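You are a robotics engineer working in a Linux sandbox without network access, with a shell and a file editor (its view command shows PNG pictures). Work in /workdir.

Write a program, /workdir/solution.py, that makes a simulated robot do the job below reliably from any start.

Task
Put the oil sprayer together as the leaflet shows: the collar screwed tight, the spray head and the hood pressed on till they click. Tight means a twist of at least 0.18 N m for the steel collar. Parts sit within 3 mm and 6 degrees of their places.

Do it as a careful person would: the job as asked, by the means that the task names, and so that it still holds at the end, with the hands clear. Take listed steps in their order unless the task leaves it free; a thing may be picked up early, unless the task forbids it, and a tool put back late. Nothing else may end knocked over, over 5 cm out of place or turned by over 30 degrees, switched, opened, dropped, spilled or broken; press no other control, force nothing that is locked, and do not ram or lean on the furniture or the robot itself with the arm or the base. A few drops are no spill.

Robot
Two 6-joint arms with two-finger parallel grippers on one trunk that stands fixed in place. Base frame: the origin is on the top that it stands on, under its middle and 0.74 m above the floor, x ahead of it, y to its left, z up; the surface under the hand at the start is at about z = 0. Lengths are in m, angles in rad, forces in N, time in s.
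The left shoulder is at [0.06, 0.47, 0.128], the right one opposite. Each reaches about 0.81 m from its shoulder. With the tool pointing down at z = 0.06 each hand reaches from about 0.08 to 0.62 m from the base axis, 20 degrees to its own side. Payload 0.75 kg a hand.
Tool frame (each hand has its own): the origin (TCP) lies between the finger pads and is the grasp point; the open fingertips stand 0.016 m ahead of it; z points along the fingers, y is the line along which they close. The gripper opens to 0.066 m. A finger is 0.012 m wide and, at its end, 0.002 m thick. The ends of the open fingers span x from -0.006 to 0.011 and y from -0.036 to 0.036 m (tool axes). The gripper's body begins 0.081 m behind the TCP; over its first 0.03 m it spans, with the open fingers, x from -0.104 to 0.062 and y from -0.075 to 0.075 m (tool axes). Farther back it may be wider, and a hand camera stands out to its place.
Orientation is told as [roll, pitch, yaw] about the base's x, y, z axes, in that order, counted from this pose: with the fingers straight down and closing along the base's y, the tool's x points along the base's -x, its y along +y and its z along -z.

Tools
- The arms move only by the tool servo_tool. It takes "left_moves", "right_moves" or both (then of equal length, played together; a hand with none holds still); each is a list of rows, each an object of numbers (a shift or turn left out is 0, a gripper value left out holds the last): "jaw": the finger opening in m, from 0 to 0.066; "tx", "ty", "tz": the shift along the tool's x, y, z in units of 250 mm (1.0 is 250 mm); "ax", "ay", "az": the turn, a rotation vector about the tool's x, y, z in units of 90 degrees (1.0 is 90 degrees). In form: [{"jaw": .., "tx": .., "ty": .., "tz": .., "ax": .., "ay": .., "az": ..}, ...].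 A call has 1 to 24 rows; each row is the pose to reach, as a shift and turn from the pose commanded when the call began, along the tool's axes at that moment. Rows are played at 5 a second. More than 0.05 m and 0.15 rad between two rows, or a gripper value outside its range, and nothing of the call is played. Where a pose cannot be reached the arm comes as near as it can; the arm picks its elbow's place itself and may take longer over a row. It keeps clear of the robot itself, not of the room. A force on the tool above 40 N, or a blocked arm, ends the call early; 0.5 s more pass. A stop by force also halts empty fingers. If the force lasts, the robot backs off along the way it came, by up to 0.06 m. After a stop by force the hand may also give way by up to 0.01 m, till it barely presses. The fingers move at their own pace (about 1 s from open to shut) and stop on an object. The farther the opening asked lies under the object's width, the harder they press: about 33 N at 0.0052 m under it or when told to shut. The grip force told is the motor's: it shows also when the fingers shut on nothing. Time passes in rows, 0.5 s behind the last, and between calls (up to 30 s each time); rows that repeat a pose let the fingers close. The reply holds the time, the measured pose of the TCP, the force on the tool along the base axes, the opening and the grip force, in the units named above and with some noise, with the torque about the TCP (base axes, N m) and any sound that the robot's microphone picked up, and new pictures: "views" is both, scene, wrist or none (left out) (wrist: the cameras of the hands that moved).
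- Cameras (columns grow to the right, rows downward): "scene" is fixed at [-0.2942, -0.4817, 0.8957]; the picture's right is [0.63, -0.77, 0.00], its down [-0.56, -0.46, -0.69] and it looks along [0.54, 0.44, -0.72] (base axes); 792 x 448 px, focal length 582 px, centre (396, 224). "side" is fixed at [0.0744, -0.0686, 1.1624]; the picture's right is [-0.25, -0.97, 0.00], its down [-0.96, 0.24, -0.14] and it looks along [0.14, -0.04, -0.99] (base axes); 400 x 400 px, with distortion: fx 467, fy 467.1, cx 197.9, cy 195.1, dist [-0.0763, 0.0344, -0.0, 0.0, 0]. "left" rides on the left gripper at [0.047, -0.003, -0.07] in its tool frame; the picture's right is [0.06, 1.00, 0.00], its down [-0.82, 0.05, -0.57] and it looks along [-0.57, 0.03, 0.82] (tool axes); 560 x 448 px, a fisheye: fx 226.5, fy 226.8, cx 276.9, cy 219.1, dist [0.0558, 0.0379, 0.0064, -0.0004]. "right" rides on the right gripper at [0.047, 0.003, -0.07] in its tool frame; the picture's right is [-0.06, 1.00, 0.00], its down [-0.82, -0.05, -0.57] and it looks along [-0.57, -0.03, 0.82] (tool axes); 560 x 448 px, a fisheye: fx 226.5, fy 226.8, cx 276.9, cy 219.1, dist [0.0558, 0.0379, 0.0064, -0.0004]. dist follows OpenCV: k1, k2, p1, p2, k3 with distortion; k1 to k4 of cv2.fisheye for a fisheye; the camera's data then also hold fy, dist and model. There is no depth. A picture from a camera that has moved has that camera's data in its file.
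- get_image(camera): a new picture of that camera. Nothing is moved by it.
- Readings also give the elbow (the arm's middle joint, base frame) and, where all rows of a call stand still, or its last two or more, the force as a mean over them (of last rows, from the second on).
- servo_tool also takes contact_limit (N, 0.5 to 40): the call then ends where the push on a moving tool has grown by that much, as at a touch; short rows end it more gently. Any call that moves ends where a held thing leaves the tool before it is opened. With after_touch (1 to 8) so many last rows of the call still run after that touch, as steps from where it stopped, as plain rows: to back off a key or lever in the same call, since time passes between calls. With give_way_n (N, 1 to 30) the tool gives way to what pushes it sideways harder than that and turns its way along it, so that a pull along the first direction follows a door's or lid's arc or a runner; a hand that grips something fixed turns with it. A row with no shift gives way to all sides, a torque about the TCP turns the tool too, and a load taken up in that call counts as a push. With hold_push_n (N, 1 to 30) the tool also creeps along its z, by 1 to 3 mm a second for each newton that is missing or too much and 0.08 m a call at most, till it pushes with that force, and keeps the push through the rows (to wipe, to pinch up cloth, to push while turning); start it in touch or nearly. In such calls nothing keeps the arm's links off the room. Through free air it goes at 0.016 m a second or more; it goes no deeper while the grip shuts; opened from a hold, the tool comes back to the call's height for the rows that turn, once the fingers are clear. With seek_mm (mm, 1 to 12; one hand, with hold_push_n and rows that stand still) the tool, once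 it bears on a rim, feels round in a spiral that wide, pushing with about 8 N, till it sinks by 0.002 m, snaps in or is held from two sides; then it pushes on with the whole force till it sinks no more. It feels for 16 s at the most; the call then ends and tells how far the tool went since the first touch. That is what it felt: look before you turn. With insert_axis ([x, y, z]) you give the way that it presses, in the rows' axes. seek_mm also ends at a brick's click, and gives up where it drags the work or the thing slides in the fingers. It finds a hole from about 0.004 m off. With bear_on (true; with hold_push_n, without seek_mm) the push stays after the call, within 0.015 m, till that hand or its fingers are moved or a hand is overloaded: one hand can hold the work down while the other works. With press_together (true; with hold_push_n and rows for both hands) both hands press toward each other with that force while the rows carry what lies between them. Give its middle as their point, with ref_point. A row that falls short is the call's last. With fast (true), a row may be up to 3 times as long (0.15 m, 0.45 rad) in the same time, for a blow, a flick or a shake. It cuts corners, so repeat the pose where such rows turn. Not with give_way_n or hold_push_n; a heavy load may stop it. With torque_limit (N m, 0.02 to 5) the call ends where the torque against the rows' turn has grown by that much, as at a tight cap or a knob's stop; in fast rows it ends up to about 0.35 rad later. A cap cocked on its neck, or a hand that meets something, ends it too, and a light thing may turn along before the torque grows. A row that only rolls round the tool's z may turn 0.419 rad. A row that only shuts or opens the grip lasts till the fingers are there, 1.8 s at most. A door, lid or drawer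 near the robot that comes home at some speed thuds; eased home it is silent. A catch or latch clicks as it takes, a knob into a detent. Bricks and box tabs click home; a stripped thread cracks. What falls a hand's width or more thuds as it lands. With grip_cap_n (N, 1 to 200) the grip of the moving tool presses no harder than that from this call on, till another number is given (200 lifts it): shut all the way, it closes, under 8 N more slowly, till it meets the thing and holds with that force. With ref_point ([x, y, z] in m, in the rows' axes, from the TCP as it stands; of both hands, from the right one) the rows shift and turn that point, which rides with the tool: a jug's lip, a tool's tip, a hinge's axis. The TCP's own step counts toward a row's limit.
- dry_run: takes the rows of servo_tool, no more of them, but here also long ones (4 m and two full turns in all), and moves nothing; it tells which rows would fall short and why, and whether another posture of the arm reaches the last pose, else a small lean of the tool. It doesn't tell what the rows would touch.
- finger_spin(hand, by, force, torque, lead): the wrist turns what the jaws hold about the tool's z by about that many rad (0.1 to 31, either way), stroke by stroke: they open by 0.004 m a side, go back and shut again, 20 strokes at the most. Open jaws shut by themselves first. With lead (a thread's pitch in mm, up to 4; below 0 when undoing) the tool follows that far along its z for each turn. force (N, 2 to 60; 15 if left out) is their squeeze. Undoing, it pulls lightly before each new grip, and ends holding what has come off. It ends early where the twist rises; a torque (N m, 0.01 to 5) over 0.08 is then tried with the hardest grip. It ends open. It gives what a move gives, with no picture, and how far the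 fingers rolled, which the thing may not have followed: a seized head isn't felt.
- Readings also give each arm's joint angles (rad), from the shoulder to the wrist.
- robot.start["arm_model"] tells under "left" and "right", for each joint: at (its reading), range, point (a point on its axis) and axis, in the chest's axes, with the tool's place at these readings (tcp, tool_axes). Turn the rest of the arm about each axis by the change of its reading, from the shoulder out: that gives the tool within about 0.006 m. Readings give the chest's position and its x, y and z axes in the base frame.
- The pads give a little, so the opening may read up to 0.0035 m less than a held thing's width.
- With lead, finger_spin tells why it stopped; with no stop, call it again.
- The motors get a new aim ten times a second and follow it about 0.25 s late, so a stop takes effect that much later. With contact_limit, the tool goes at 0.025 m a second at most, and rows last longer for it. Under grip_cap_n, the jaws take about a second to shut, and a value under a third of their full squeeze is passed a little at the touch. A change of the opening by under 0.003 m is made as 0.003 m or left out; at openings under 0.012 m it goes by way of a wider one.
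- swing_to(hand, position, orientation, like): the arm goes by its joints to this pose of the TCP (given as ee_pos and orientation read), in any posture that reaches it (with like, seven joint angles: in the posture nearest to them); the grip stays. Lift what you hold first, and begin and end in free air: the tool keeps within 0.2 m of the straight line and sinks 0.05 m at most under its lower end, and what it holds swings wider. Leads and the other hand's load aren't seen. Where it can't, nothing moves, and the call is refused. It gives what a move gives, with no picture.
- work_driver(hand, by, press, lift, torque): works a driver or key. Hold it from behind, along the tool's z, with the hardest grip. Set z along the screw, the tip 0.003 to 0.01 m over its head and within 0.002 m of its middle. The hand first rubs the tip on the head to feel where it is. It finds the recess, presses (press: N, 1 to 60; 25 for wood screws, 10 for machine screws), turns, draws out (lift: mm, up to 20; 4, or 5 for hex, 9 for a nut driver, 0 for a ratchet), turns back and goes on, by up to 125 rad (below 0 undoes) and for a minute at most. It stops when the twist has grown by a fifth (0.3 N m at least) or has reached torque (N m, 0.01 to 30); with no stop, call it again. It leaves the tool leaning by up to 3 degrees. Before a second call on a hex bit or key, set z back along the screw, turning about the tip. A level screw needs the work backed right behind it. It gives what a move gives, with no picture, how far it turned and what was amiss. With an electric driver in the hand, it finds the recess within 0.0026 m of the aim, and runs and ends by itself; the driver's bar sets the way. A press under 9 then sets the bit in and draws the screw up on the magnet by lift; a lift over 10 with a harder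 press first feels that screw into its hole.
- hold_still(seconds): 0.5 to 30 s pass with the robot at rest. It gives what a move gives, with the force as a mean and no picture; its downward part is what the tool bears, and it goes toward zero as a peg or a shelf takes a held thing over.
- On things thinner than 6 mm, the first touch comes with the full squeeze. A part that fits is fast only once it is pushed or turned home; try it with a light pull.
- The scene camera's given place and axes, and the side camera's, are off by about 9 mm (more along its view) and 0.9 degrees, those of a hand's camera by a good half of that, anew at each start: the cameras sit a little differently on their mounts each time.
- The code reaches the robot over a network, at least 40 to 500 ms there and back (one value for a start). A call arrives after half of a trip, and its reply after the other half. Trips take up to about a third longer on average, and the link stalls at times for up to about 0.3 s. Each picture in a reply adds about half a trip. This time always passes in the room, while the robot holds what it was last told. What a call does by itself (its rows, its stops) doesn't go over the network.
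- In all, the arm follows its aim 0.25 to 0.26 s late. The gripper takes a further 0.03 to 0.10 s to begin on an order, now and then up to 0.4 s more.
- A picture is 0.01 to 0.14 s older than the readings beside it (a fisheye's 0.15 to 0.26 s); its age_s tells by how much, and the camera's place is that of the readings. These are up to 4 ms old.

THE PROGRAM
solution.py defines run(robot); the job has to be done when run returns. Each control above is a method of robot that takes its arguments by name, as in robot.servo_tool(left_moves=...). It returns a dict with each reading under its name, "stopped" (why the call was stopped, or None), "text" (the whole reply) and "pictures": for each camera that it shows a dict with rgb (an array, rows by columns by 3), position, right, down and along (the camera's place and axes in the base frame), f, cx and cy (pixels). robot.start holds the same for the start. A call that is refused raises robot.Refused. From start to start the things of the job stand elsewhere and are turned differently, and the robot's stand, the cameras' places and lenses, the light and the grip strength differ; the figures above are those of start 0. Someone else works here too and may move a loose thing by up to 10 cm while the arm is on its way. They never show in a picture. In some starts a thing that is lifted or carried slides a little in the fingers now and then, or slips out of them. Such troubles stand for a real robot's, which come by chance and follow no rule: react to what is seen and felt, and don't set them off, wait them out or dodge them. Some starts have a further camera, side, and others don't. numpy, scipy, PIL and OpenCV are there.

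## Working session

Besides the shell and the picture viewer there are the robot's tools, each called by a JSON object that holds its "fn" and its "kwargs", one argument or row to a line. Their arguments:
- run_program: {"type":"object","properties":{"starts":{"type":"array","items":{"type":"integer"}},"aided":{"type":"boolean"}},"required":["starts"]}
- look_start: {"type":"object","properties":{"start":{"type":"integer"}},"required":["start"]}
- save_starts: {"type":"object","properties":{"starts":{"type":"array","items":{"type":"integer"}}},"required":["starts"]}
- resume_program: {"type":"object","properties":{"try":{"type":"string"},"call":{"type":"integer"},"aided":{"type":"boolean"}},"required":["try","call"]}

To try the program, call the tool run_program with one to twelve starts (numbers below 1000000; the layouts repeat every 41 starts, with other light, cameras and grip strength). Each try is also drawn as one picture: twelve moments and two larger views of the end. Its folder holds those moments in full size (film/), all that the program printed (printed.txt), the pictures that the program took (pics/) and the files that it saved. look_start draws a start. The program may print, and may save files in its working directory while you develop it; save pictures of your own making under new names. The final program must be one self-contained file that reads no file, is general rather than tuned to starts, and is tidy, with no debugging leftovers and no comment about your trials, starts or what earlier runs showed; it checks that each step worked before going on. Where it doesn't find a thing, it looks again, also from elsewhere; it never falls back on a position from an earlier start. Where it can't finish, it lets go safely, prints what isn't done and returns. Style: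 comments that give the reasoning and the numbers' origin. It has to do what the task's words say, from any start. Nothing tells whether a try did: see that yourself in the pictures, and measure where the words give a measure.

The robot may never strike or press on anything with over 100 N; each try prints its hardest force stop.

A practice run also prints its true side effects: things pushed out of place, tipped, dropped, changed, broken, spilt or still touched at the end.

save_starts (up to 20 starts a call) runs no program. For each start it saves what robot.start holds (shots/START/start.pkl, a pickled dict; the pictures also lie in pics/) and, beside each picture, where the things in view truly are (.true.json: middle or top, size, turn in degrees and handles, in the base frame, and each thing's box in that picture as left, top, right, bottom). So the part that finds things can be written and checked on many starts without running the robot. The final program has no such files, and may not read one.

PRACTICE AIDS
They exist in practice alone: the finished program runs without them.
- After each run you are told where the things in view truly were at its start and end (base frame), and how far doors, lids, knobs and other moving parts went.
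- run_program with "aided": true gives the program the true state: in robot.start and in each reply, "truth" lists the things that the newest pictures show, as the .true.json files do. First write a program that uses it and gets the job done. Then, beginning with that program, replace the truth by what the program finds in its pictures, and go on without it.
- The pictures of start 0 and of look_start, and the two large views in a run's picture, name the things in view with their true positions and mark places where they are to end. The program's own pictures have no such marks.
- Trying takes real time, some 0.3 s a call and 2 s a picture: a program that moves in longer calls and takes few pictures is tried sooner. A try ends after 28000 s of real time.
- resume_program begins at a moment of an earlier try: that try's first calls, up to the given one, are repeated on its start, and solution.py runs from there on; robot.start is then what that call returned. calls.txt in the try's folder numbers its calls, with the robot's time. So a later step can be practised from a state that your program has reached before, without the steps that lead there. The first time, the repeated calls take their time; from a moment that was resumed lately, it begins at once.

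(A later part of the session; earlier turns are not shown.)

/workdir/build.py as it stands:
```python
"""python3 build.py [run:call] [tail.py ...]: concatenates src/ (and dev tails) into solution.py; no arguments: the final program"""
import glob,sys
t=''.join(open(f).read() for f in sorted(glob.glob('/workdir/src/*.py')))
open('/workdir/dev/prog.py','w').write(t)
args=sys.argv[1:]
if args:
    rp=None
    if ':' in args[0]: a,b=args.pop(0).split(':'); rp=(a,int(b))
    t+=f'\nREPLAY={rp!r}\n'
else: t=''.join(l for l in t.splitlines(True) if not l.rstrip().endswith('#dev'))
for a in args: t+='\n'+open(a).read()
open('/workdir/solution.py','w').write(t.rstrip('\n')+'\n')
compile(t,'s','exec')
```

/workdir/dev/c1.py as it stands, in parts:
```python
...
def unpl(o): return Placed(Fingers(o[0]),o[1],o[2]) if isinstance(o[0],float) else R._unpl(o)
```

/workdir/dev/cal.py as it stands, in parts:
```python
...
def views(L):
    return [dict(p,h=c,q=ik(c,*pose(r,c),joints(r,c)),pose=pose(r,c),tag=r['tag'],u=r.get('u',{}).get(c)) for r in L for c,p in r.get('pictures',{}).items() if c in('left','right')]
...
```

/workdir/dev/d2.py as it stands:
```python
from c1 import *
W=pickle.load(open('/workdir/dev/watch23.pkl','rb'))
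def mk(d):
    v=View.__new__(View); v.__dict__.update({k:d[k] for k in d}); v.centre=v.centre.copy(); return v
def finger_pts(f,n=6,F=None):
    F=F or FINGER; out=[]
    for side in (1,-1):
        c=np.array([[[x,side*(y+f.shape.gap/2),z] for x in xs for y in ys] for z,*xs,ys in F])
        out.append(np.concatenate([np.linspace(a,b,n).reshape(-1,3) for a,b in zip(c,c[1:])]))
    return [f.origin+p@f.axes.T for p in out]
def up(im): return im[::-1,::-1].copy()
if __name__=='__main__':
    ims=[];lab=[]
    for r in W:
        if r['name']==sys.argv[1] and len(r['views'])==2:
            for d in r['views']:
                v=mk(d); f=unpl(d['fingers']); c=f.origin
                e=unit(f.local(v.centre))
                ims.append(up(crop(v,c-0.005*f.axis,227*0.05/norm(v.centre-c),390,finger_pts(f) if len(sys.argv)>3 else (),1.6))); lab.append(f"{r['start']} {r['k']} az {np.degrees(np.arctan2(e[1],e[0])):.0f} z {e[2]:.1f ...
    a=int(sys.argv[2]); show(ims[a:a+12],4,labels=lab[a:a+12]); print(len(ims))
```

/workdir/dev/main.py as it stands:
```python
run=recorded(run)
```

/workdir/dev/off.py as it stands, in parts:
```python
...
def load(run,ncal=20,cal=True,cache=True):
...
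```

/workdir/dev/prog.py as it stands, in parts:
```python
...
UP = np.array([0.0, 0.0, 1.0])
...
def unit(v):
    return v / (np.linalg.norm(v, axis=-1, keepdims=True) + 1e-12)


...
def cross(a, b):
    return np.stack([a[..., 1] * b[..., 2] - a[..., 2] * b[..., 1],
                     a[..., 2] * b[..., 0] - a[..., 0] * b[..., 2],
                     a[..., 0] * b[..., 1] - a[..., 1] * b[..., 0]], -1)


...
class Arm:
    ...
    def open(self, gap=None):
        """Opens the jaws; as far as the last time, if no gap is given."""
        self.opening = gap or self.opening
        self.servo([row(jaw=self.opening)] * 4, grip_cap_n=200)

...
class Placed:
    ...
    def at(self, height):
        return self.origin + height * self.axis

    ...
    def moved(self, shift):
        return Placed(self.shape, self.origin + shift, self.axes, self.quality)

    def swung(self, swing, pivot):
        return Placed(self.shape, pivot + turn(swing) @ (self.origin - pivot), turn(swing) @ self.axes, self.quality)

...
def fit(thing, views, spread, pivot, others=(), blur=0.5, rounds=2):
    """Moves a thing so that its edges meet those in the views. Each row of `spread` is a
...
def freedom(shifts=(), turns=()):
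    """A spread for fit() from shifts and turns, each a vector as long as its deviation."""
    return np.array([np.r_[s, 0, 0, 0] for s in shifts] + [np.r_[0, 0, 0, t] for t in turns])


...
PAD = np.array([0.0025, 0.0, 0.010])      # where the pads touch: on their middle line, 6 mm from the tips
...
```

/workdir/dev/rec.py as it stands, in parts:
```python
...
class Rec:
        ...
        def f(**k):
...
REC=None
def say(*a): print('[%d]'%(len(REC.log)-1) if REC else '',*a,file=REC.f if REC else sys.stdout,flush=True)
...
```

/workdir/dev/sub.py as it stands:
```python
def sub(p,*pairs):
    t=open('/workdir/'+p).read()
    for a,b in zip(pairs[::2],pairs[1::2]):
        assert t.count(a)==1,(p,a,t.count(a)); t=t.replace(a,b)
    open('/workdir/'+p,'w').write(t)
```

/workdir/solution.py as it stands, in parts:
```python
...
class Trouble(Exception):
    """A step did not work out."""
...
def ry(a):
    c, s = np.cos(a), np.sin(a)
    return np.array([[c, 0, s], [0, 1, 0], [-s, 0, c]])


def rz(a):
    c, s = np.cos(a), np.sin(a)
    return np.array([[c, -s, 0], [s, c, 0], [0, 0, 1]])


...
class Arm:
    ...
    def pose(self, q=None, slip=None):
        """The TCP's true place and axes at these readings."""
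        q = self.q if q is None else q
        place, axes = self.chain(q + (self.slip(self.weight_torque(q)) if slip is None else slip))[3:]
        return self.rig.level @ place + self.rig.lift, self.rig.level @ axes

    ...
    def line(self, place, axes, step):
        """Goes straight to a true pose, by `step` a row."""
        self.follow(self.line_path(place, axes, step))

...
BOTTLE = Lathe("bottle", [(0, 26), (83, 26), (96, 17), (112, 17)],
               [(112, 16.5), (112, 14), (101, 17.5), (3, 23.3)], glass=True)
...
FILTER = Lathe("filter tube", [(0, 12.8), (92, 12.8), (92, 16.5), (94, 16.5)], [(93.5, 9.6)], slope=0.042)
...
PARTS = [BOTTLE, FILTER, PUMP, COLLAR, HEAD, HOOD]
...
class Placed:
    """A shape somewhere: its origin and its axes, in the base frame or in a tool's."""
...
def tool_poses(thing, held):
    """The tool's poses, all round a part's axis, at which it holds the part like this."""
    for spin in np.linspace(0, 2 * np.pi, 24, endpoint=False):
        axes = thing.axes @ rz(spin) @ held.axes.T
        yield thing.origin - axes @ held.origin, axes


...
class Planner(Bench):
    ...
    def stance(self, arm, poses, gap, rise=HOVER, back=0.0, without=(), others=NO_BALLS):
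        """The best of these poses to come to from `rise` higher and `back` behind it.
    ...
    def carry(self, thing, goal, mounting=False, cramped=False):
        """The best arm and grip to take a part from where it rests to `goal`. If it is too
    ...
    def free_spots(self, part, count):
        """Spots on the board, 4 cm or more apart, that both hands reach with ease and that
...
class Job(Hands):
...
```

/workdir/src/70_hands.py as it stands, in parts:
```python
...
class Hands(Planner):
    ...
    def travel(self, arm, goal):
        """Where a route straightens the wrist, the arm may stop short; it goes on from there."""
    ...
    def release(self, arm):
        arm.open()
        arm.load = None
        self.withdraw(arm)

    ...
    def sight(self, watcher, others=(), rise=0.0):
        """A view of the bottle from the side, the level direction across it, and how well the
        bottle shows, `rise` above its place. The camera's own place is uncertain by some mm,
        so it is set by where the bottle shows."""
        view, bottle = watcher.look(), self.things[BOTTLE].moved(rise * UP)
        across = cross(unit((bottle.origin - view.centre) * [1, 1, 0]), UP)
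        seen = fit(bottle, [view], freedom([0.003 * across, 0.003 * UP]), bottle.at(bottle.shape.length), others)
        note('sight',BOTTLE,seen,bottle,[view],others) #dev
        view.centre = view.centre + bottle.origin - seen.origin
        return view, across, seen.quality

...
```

View /workdir/v.png

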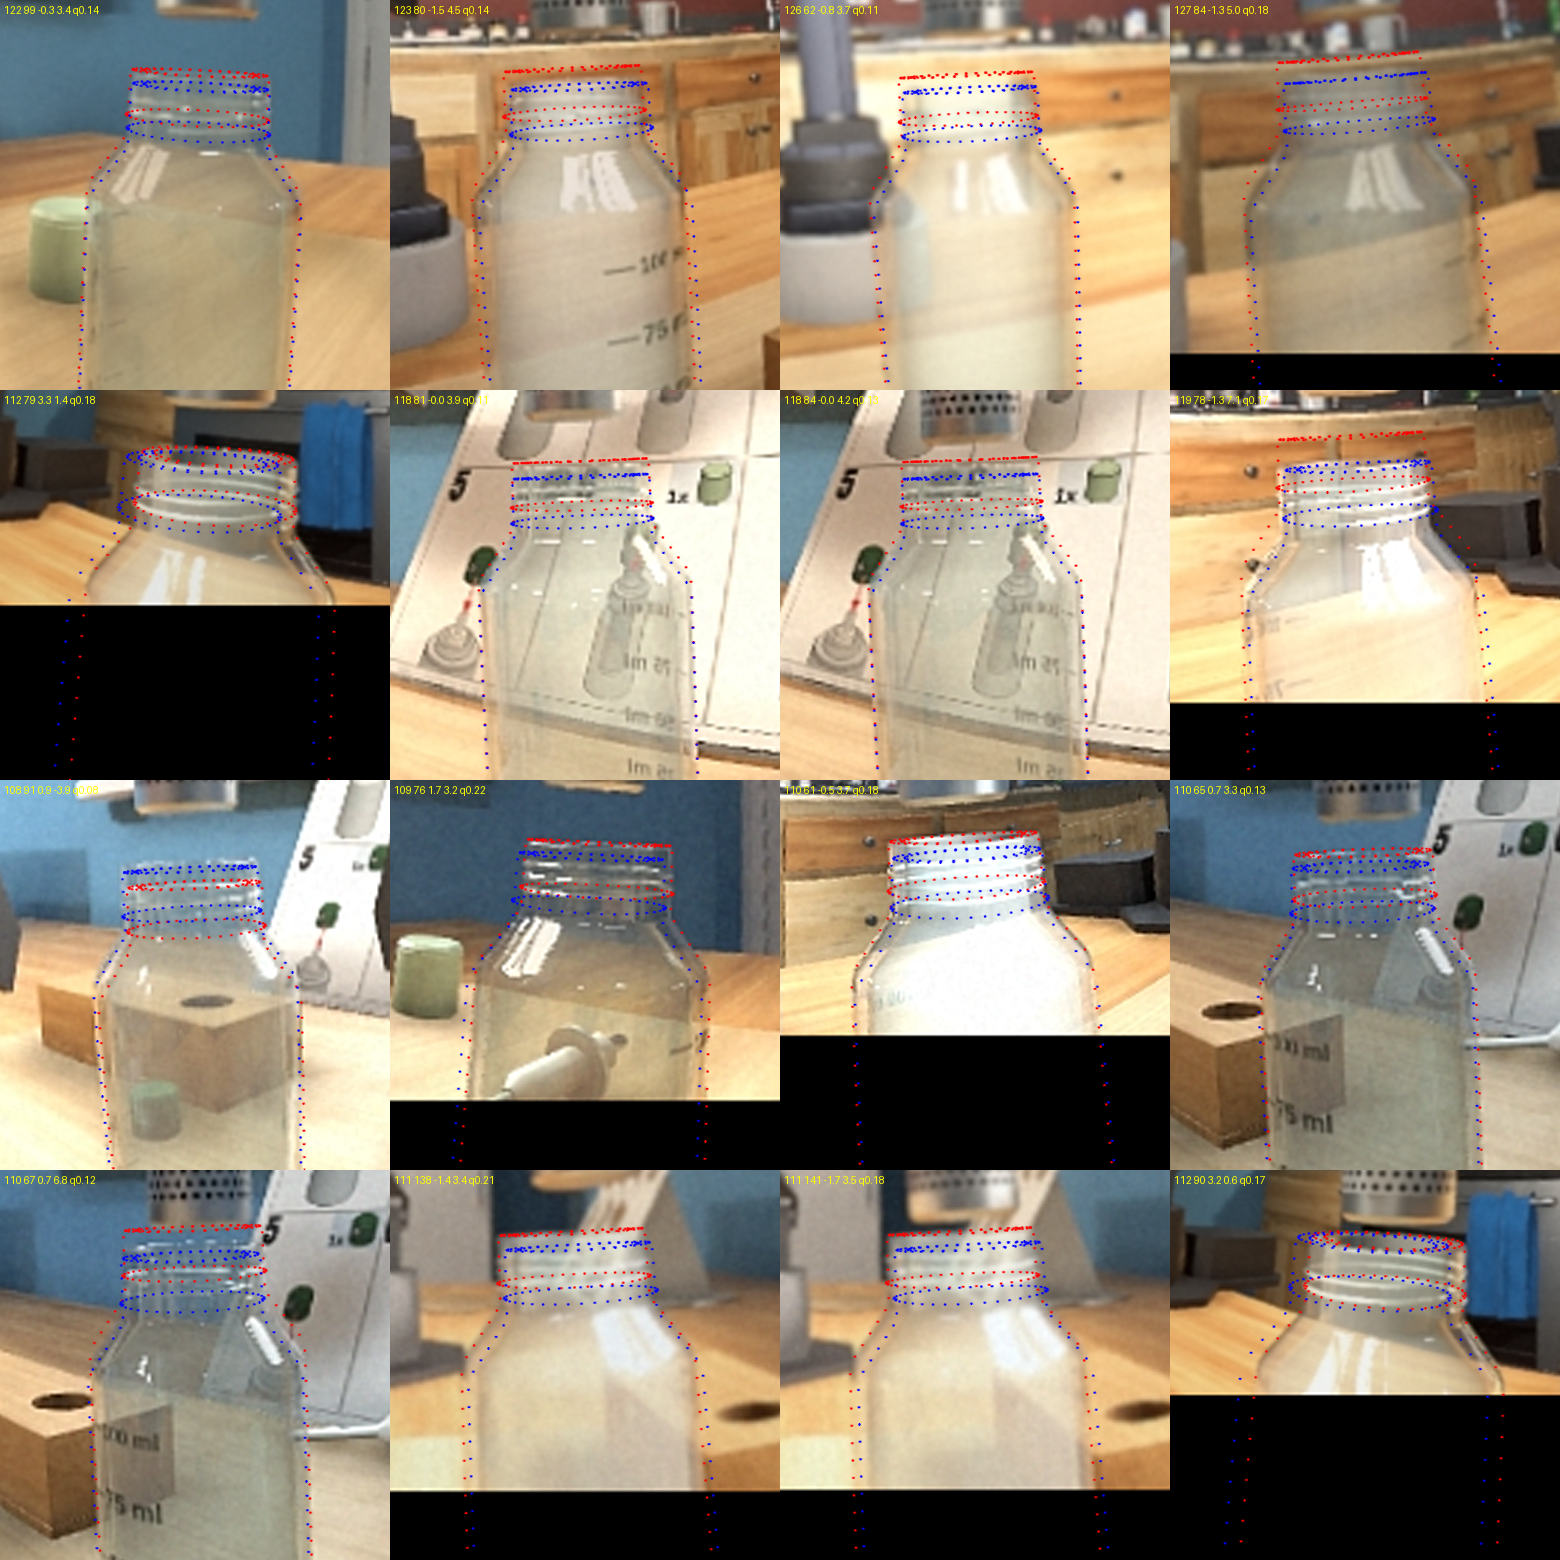

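```bash
cd /workdir/dev && cat > f20.py <<'E'
from e1 import *
Ws=[r for fn in ('watch27.pkl','watch26.pkl','watch23.pkl') for r in pickle.load(open(fn,'rb')) if r['name'] in('filter tube','pump')]
for mean,sd,sa in ((0,0.003,0.003),(0.0015,0.002,0.003),(0.0015,0.0015,0.002),(0.0015,0.001,0.002),(0.0015,0.001,0.0015)):
  Z=[];Q={'filter tube':[],'pump':[]}
  for r in Ws:
    b=unpl(r['bottle']); f=unpl(r['fingers']); views=[]
    for d in r['views']:
        v=mk(d); across=cross(unit((b.origin-v.centre)*[1,1,0]),UP)
        s=fit(b.moved(mean*UP),[v],freedom([sa*across,sd*UP]),b.at(b.shape.length),[f]); sh=s.origin-b.origin
        Z.append((sh@across*1000,sh[2]*1000,s.quality)); v.centre=v.centre-sh; views.append(v)
    if len(views)==2:
        held=unpl(r['was']); axes=f.axes; pad=f.origin+axes@PAD
        fits=[fit(held.swung(axes@s,pad),views,freedom(0.003*np.eye(3),[0.036*axes[:,0],0.036*axes[:,1]]),pad,[f,b]) for s in product((0,.12,-.12),(0,.12,-.12),[0])]
        Q[r['name']].append(max(s.quality for s in fits))
  Z=np.array(Z); print(mean,sd,sa,'z',np.round(np.sort(Z[:,1])[[0,1,2,3,-4,-3,-2,-1]],1),'across',np.round(np.sort(abs(Z[:,0]))[-4:],1),'bottle q %.3f'%Z[:,2].mean(),np.round(np.sort(Z[:,2])[:3],2),*['%.3f %s'%(np.mean(q),np.round(np.sort(q)[:4],2)) for q in Q.values()],flush=True)
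E
python3 f20.py
```

```text
0 0.003 0.003 z [-3.9 -2.2 -2.2 -1.8  5.6  5.7  6.8  7.1] across [3.1 3.2 3.3 4.9] bottle q 0.165 [0.06 0.08 0.08] 0.235 [0.17 0.18 0.19 0.19] 0.240 [0.18 0.18 0.19 0.2 ]
0.0015 0.002 0.003 z [-2.2 -2.2 -1.8 -1.8  5.   5.6  6.7  7. ] across [3.1 3.1 3.2 3.3] bottle q 0.165 [0.06 0.08 0.08] 0.235 [0.16 0.19 0.19 0.19] 0.242 [0.17 0.18 0.19 0.2 ]
0.0015 0.0015 0.002 z [-2.2 -2.2 -1.8 -1.8  4.5  4.5  5.   5.6] across [3.1 3.1 3.1 3.2] bottle q 0.164 [0.07 0.08 0.08] 0.236 [0.17 0.19 0.19 0.19] 0.244 [0.17 0.18 0.19 0.2 ]
0.0015 0.001 0.002 z [-2.2 -2.2 -1.8 -1.8  3.7  4.   4.1  4.2] across [3.1 3.1 3.1 3.2] bottle q 0.163 [0.05 0.07 0.08] 0.238 [0.18 0.19 0.19 0.19] 0.245 [0.16 0.17 0.19 0.2 ]
0.0015 0.001 0.0015 z [-2.2 -1.8 -1.8 -1.7  3.7  3.7  3.9  4.1] across [3.1 3.1 3.1 3.3] bottle q 0.162 [0.06 0.07 0.08] 0.240 [0.18 0.19 0.19 0.19] 0.245 [0.16 0.17 0.19 0.2 ]
```

```bash
cd /workdir/dev && python3 - <<'E'
from sub import sub
sub('src/70_hands.py',
'''        so it is set by where the bottle shows."""
''','''        so it is set by where the bottle shows. To a leaning hand it shows 1.5 mm high, give or
        take as much; with more freedom the fit would take a thread for the rim."""
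''',
'''fit(bottle, [view], freedom([0.003 * across, 0.003 * UP]), bottle.at(bottle.shape.length), others)''',
'''fit(bottle.moved(0.0015 * UP), [view], freedom([0.0025 * across, 0.0012 * UP]), bottle.at(BOTTLE.length), others)''')
E
cat > fault.py <<'E'

# practice only: drops parts on purpose, to try the recovery
_take=Job.take; _rng=None; _left=None
def take(self,carry):
    global _rng,_left
    if _rng is None:
        _rng=np.random.default_rng(int(REC.start['pictures']['scene']['rgb'].sum())); _left=[FILTER]+[PARTS[k] for k in _rng.choice([2,3,4,5],2,replace=False)]
    _take(self,carry); part=carry.held.shape.part; arm=carry.arm
    if part in _left:
        _left.remove(part); spot=list(self.free_spots(part,3))[_rng.integers(3)]
        for _ in range(60):
            tilt=_rng.uniform(0.5,1.3); axes=rz(_rng.uniform(0,6.28))@ry(tilt); goal=Placed(part,spot+(0.012+part.radius+part.length/2*np.cos(tilt))*UP-part.length/2*axes[:,2],axes)
            s=self.stance(arm,tool_poses(goal,arm.load),arm.opening+0.01)
            if s.cost<5: break
        else: return
        self.travel(arm,s.above); arm.way_out=arm.pose(); arm.line(s.place,s.axes,0.012); self.release(arm); say('FAULT dropped',part.name,spot)
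        raise Trouble('dropped on purpose')
Job.take=take
E
cd .. && python3 build.py dev/rec.py dev/fault.py dev/main.py && cp solution.py /tmp/fault_solution.py && python3 build.py dev/rec.py dev/main.py
```

```text
(no output)
```

{"fn": "run_program", "kwargs": {
  "starts": [125,126,121,116]
}}

```text
start 125: the program ran to its end; ended at 716 s after 302 calls; force stops 0; side effects: none; picture: runs/028_start125/film.png
truly, at the start (base frame, m): glass sprayer bottle middle [0.318, 0.0, 0.068], turned -90.0 degrees; steel filter tube middle [0.331, -0.153, 0.059], turned 97.0 degrees; white spray pump middle [0.42, 0.209, 0.023], turned 171.0 degrees; steel collar middle [0.465, -0.032, 0.027], turned -123.0 degrees; green spray head middle [0.199, -0.107, 0.01], turned 160.0 degrees; pale green hood middle [0.44, -0.197, 0.032], turned 150.0 degrees; drying block middle [0.358, 0.165, 0.032], turned -90.0 degrees; small maple board middle [0.358, 0.0, 0.006], turned -90.0 degrees; oil sprayer leaflet middle [0.613, 0.0, 0.133], turned -90.0 degrees
truly, at the end (base frame, m): glass sprayer bottle middle [0.259, 0.002, 0.068], turned -90.0 degrees; steel filter tube middle [0.259, 0.003, 0.079], turned 109.0 degrees; white spray pump middle [0.259, 0.002, 0.098], turned -21.0 degrees; steel collar middle [0.259, 0.002, 0.125], turned -61.0 degrees; green spray head middle [0.259, 0.002, 0.157], turned -65.0 degrees; pale green hood middle [0.259, 0.002, 0.152], turned 179.0 degrees; drying block middle [0.358, 0.165, 0.032], turned -90.0 degrees
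The oil sprayer is put together.

start 126: the program ran to its end; ended at 767 s after 276 calls; force stops 0; side effects: none; picture: runs/028_start126/film.png
truly, at the start (base frame, m): glass sprayer bottle middle [0.213, 0.005, 0.068], turned -23.0 degrees; steel filter tube middle [0.317, 0.032, 0.059], turned 179.0 degrees; white spray pump middle [0.303, 0.241, 0.023], turned 0.0 degrees; steel collar middle [0.365, 0.123, 0.027], turned -72.0 degrees; green spray head middle [0.174, -0.137, 0.022], turned -23.0 degrees; pale green hood middle [0.262, -0.172, 0.032], turned -154.0 degrees; drying block middle [0.251, 0.218, 0.032], turned -92.0 degrees; oil sprayer leaflet middle [0.524, 0.166, 0.133], turned -92.0 degrees; small maple board middle [0.246, 0.053, 0.006], turned -92.0 degrees
truly, at the end (base frame, m): glass sprayer bottle middle [0.212, 0.004, 0.068], turned -24.0 degrees; steel filter tube middle [0.212, 0.004, 0.079], turned -94.0 degrees; white spray pump middle [0.212, 0.005, 0.098], turned -26.0 degrees; steel collar middle [0.212, 0.004, 0.125], turned 68.0 degrees; green spray head middle [0.212, 0.005, 0.157], turned 67.0 degrees; pale green hood middle [0.212, 0.004, 0.152], turned 132.0 degrees; drying block middle [0.251, 0.218, 0.032], turned -92.0 degrees; oil sprayer leaflet middle [0.524, 0.166, 0.133], turned -92.0 degrees; small maple board middle [0.246, 0.053, 0.006], turned -92.0 degrees
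The oil sprayer is put together.

start 121: the program ran to its end; ended at 691 s after 313 calls; force stops 0; side effects: none; picture: runs/028_start121/film.png
truly, at the start (base frame, m): glass sprayer bottle middle [0.288, -0.206, 0.068], turned 55.0 degrees; steel filter tube middle [0.32, 0.196, 0.059], turned 125.0 degrees; white spray pump middle [0.348, 0.038, 0.023], turned -175.0 degrees; steel collar middle [0.24, -0.072, 0.027], turned 88.0 degrees; green spray head middle [0.147, -0.145, 0.022], turned -67.0 degrees; pale green hood middle [0.361, -0.074, 0.032], turned -19.0 degrees; drying block middle [0.247, 0.215, 0.032], turned -89.0 degrees; oil sprayer leaflet middle [0.525, 0.088, 0.133], turned -93.0 degrees
truly, at the end (base frame, m): glass sprayer bottle middle [0.235, 0.01, 0.068], turned 85.0 degrees; steel filter tube middle [0.234, 0.011, 0.079], turned 58.0 degrees; white spray pump middle [0.235, 0.011, 0.098], turned -55.0 degrees; steel collar middle [0.235, 0.01, 0.125], turned 99.0 degrees; green spray head middle [0.235, 0.01, 0.157], turned -83.0 degrees; pale green hood middle [0.235, 0.01, 0.152], turned 26.0 degrees; drying block middle [0.247, 0.215, 0.032], turned -89.0 degrees; small maple board middle [0.249, 0.05, 0.006], turned -89.0 degrees
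The oil sprayer is put together.

start 116: the program ran to its end; ended at 807 s after 298 calls; force stops 0; side effects: none; picture: runs/028_start116/film.png
truly, at the start (base frame, m): glass sprayer bottle middle [0.296, -0.344, 0.068], turned 19.0 degrees; steel filter tube middle [0.358, -0.044, 0.059], turned 81.0 degrees; white spray pump middle [0.368, 0.007, 0.023], turned -164.0 degrees; steel collar middle [0.316, -0.19, 0.027], turned -99.0 degrees; green spray head middle [0.169, 0.086, 0.022], turned 27.0 degrees; pale green hood middle [0.234, -0.275, 0.032], turned -100.0 degrees
truly, at the end (base frame, m): glass sprayer bottle middle [0.164, -0.029, 0.068], turned 22.0 degrees; steel filter tube middle [0.165, -0.03, 0.079], turned 51.0 degrees; white spray pump middle [0.164, -0.03, 0.098], turned -48.0 degrees; steel collar middle [0.164, -0.029, 0.125], turned -116.0 degrees; green spray head middle [0.164, -0.03, 0.157], turned -107.0 degrees; pale green hood middle [0.164, -0.029, 0.152], turned -115.0 degrees; small maple board middle [0.258, -0.1, 0.006], turned -90.0 degrees; drying block middle [0.258, 0.065, 0.032], turned -90.0 degrees
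The oil sprayer is put together.
```

```bash
cd /workdir && python3 dev/sum.py 028 | cut -c1-220 | head -150
```

```text
start116 min sight [0.08, 0.1, 0.12] over ['0.11'] 
   filter: w0.19/0.1 L-1 off0.9 L+1(16N) L+0 L-2 L+2 L-0(15N) L+1 
   pump: w0.19/0.2 L+0 off1.2 L-1 L-0 L+0 L+0 L-1 L+1 L+1 
   collar: w0.16/3.0 neck0.15[0.4,0.1,0.,] L-1 off0.5 L+0 L-0 L+0 L+2 stop@12.69 t0.11 t0.28 t0.33 t0.35 t0.44 t0.44 t0.45 t0.44 t0.41 t0.38 t0.31 t0.34 t0.24 t0.18 t0.18 t0.26 stop@12.87 t0.12 t0.42 
   spray: w0.21/1.5 L-3(17N) off1.3 sf L+0 P12T@135.9 
   hood: w0.38/0.3 L-3 off0.6 L+1 L-0 L+1 P12T@119.3
start121 min sight [0.1, 0.11, 0.11] over ['0.15'] 
   filter: w0.26/6.9 L-1 off0.4 L-1(19N) L+0 L-1 L+1 L-2 L+2 
   pump: w0.21/1.6 off0.7 L-2 L+1 L-1 L+1 L-2 L+2 L-0 
   collar: w0.17/3.3 neck0.14[-0.3,0.2,0.,] L-6(22N) off0.3 L-2 L+1 L+6(19N) w0.17/5.3 neck0.14[-0.3,0.5,0.,] L-0 off1.3 L-1(16N) L-0 L+0 L-1 sf stop@12.86 t0.09 t0.23 t0.26 t0.34 t0.35 t0.41 t0.41 t0.51 
   spray: w0.22/2.1 L-4(18N) sf off0.3 L-0 P12T@134.9 
   hood: w0.26/0.6 L-3 off0.7 sf L-1 L-1(18N) L-2 P12T@119.6
start125 min sight [0.11, 0.12, 0.12] over ['0.12'] 
   filter: w0.23/0.1 L+1 off0.5 L-2(19N) L+2 L+1 L-3 L+1 L+1 
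   pump: w0.28/3.0 L-1 off0.1 L+1 L-1 L+1 L-1 L+0 L-1 L+3 
   collar: sf w0.19/2.3 neck0.17[-0.1,0.4,0.,] L+1 off0.7 L+1 L-1 L+4 L+8 w0.23/5.5 neck0.17[0.1,0.4,0.,] off0.8 L-0 L+0 L+4 L-0 sf stop@12.63 t0.1 t0.35 t0.37 t0.45 t0.54 
   spray: w0.16/2.0 sf off0.8 L+0 P12T@135.1 
   hood: w0.30/1.8 L-3(20N) off0.7 L-0 L-1 L-0 P12T@121.2
start126 min sight [0.1, 0.11, 0.12] over ['0.14'] 
   filter: w0.24/0.5 L-2 sf off0.5 L+2 L-0 L-1 L-0 L-1 L-0 
   pump: w0.18/1.0 L-1 off0.8 L-2 L+1 L-0 L+1 L+1 L-1 L+0 
   collar: w0.17/2.8 neck0.14[0.2,0.2,0.,] L-2 off0.6 sf L-4 L+2(14N) L-1 L+1 stop@12.69 t0.08 t0.29 t0.33 t0.38 t0.36 t0.41 t0.48 
   spray: w0.15/0.4 off0.6 L-1 L-1 P12T@132.3 
   hood: w0.25/2.1 L-4(16N) off0.7 L+0 L+0 L+2 L+1(18N) P12T@119.1
```

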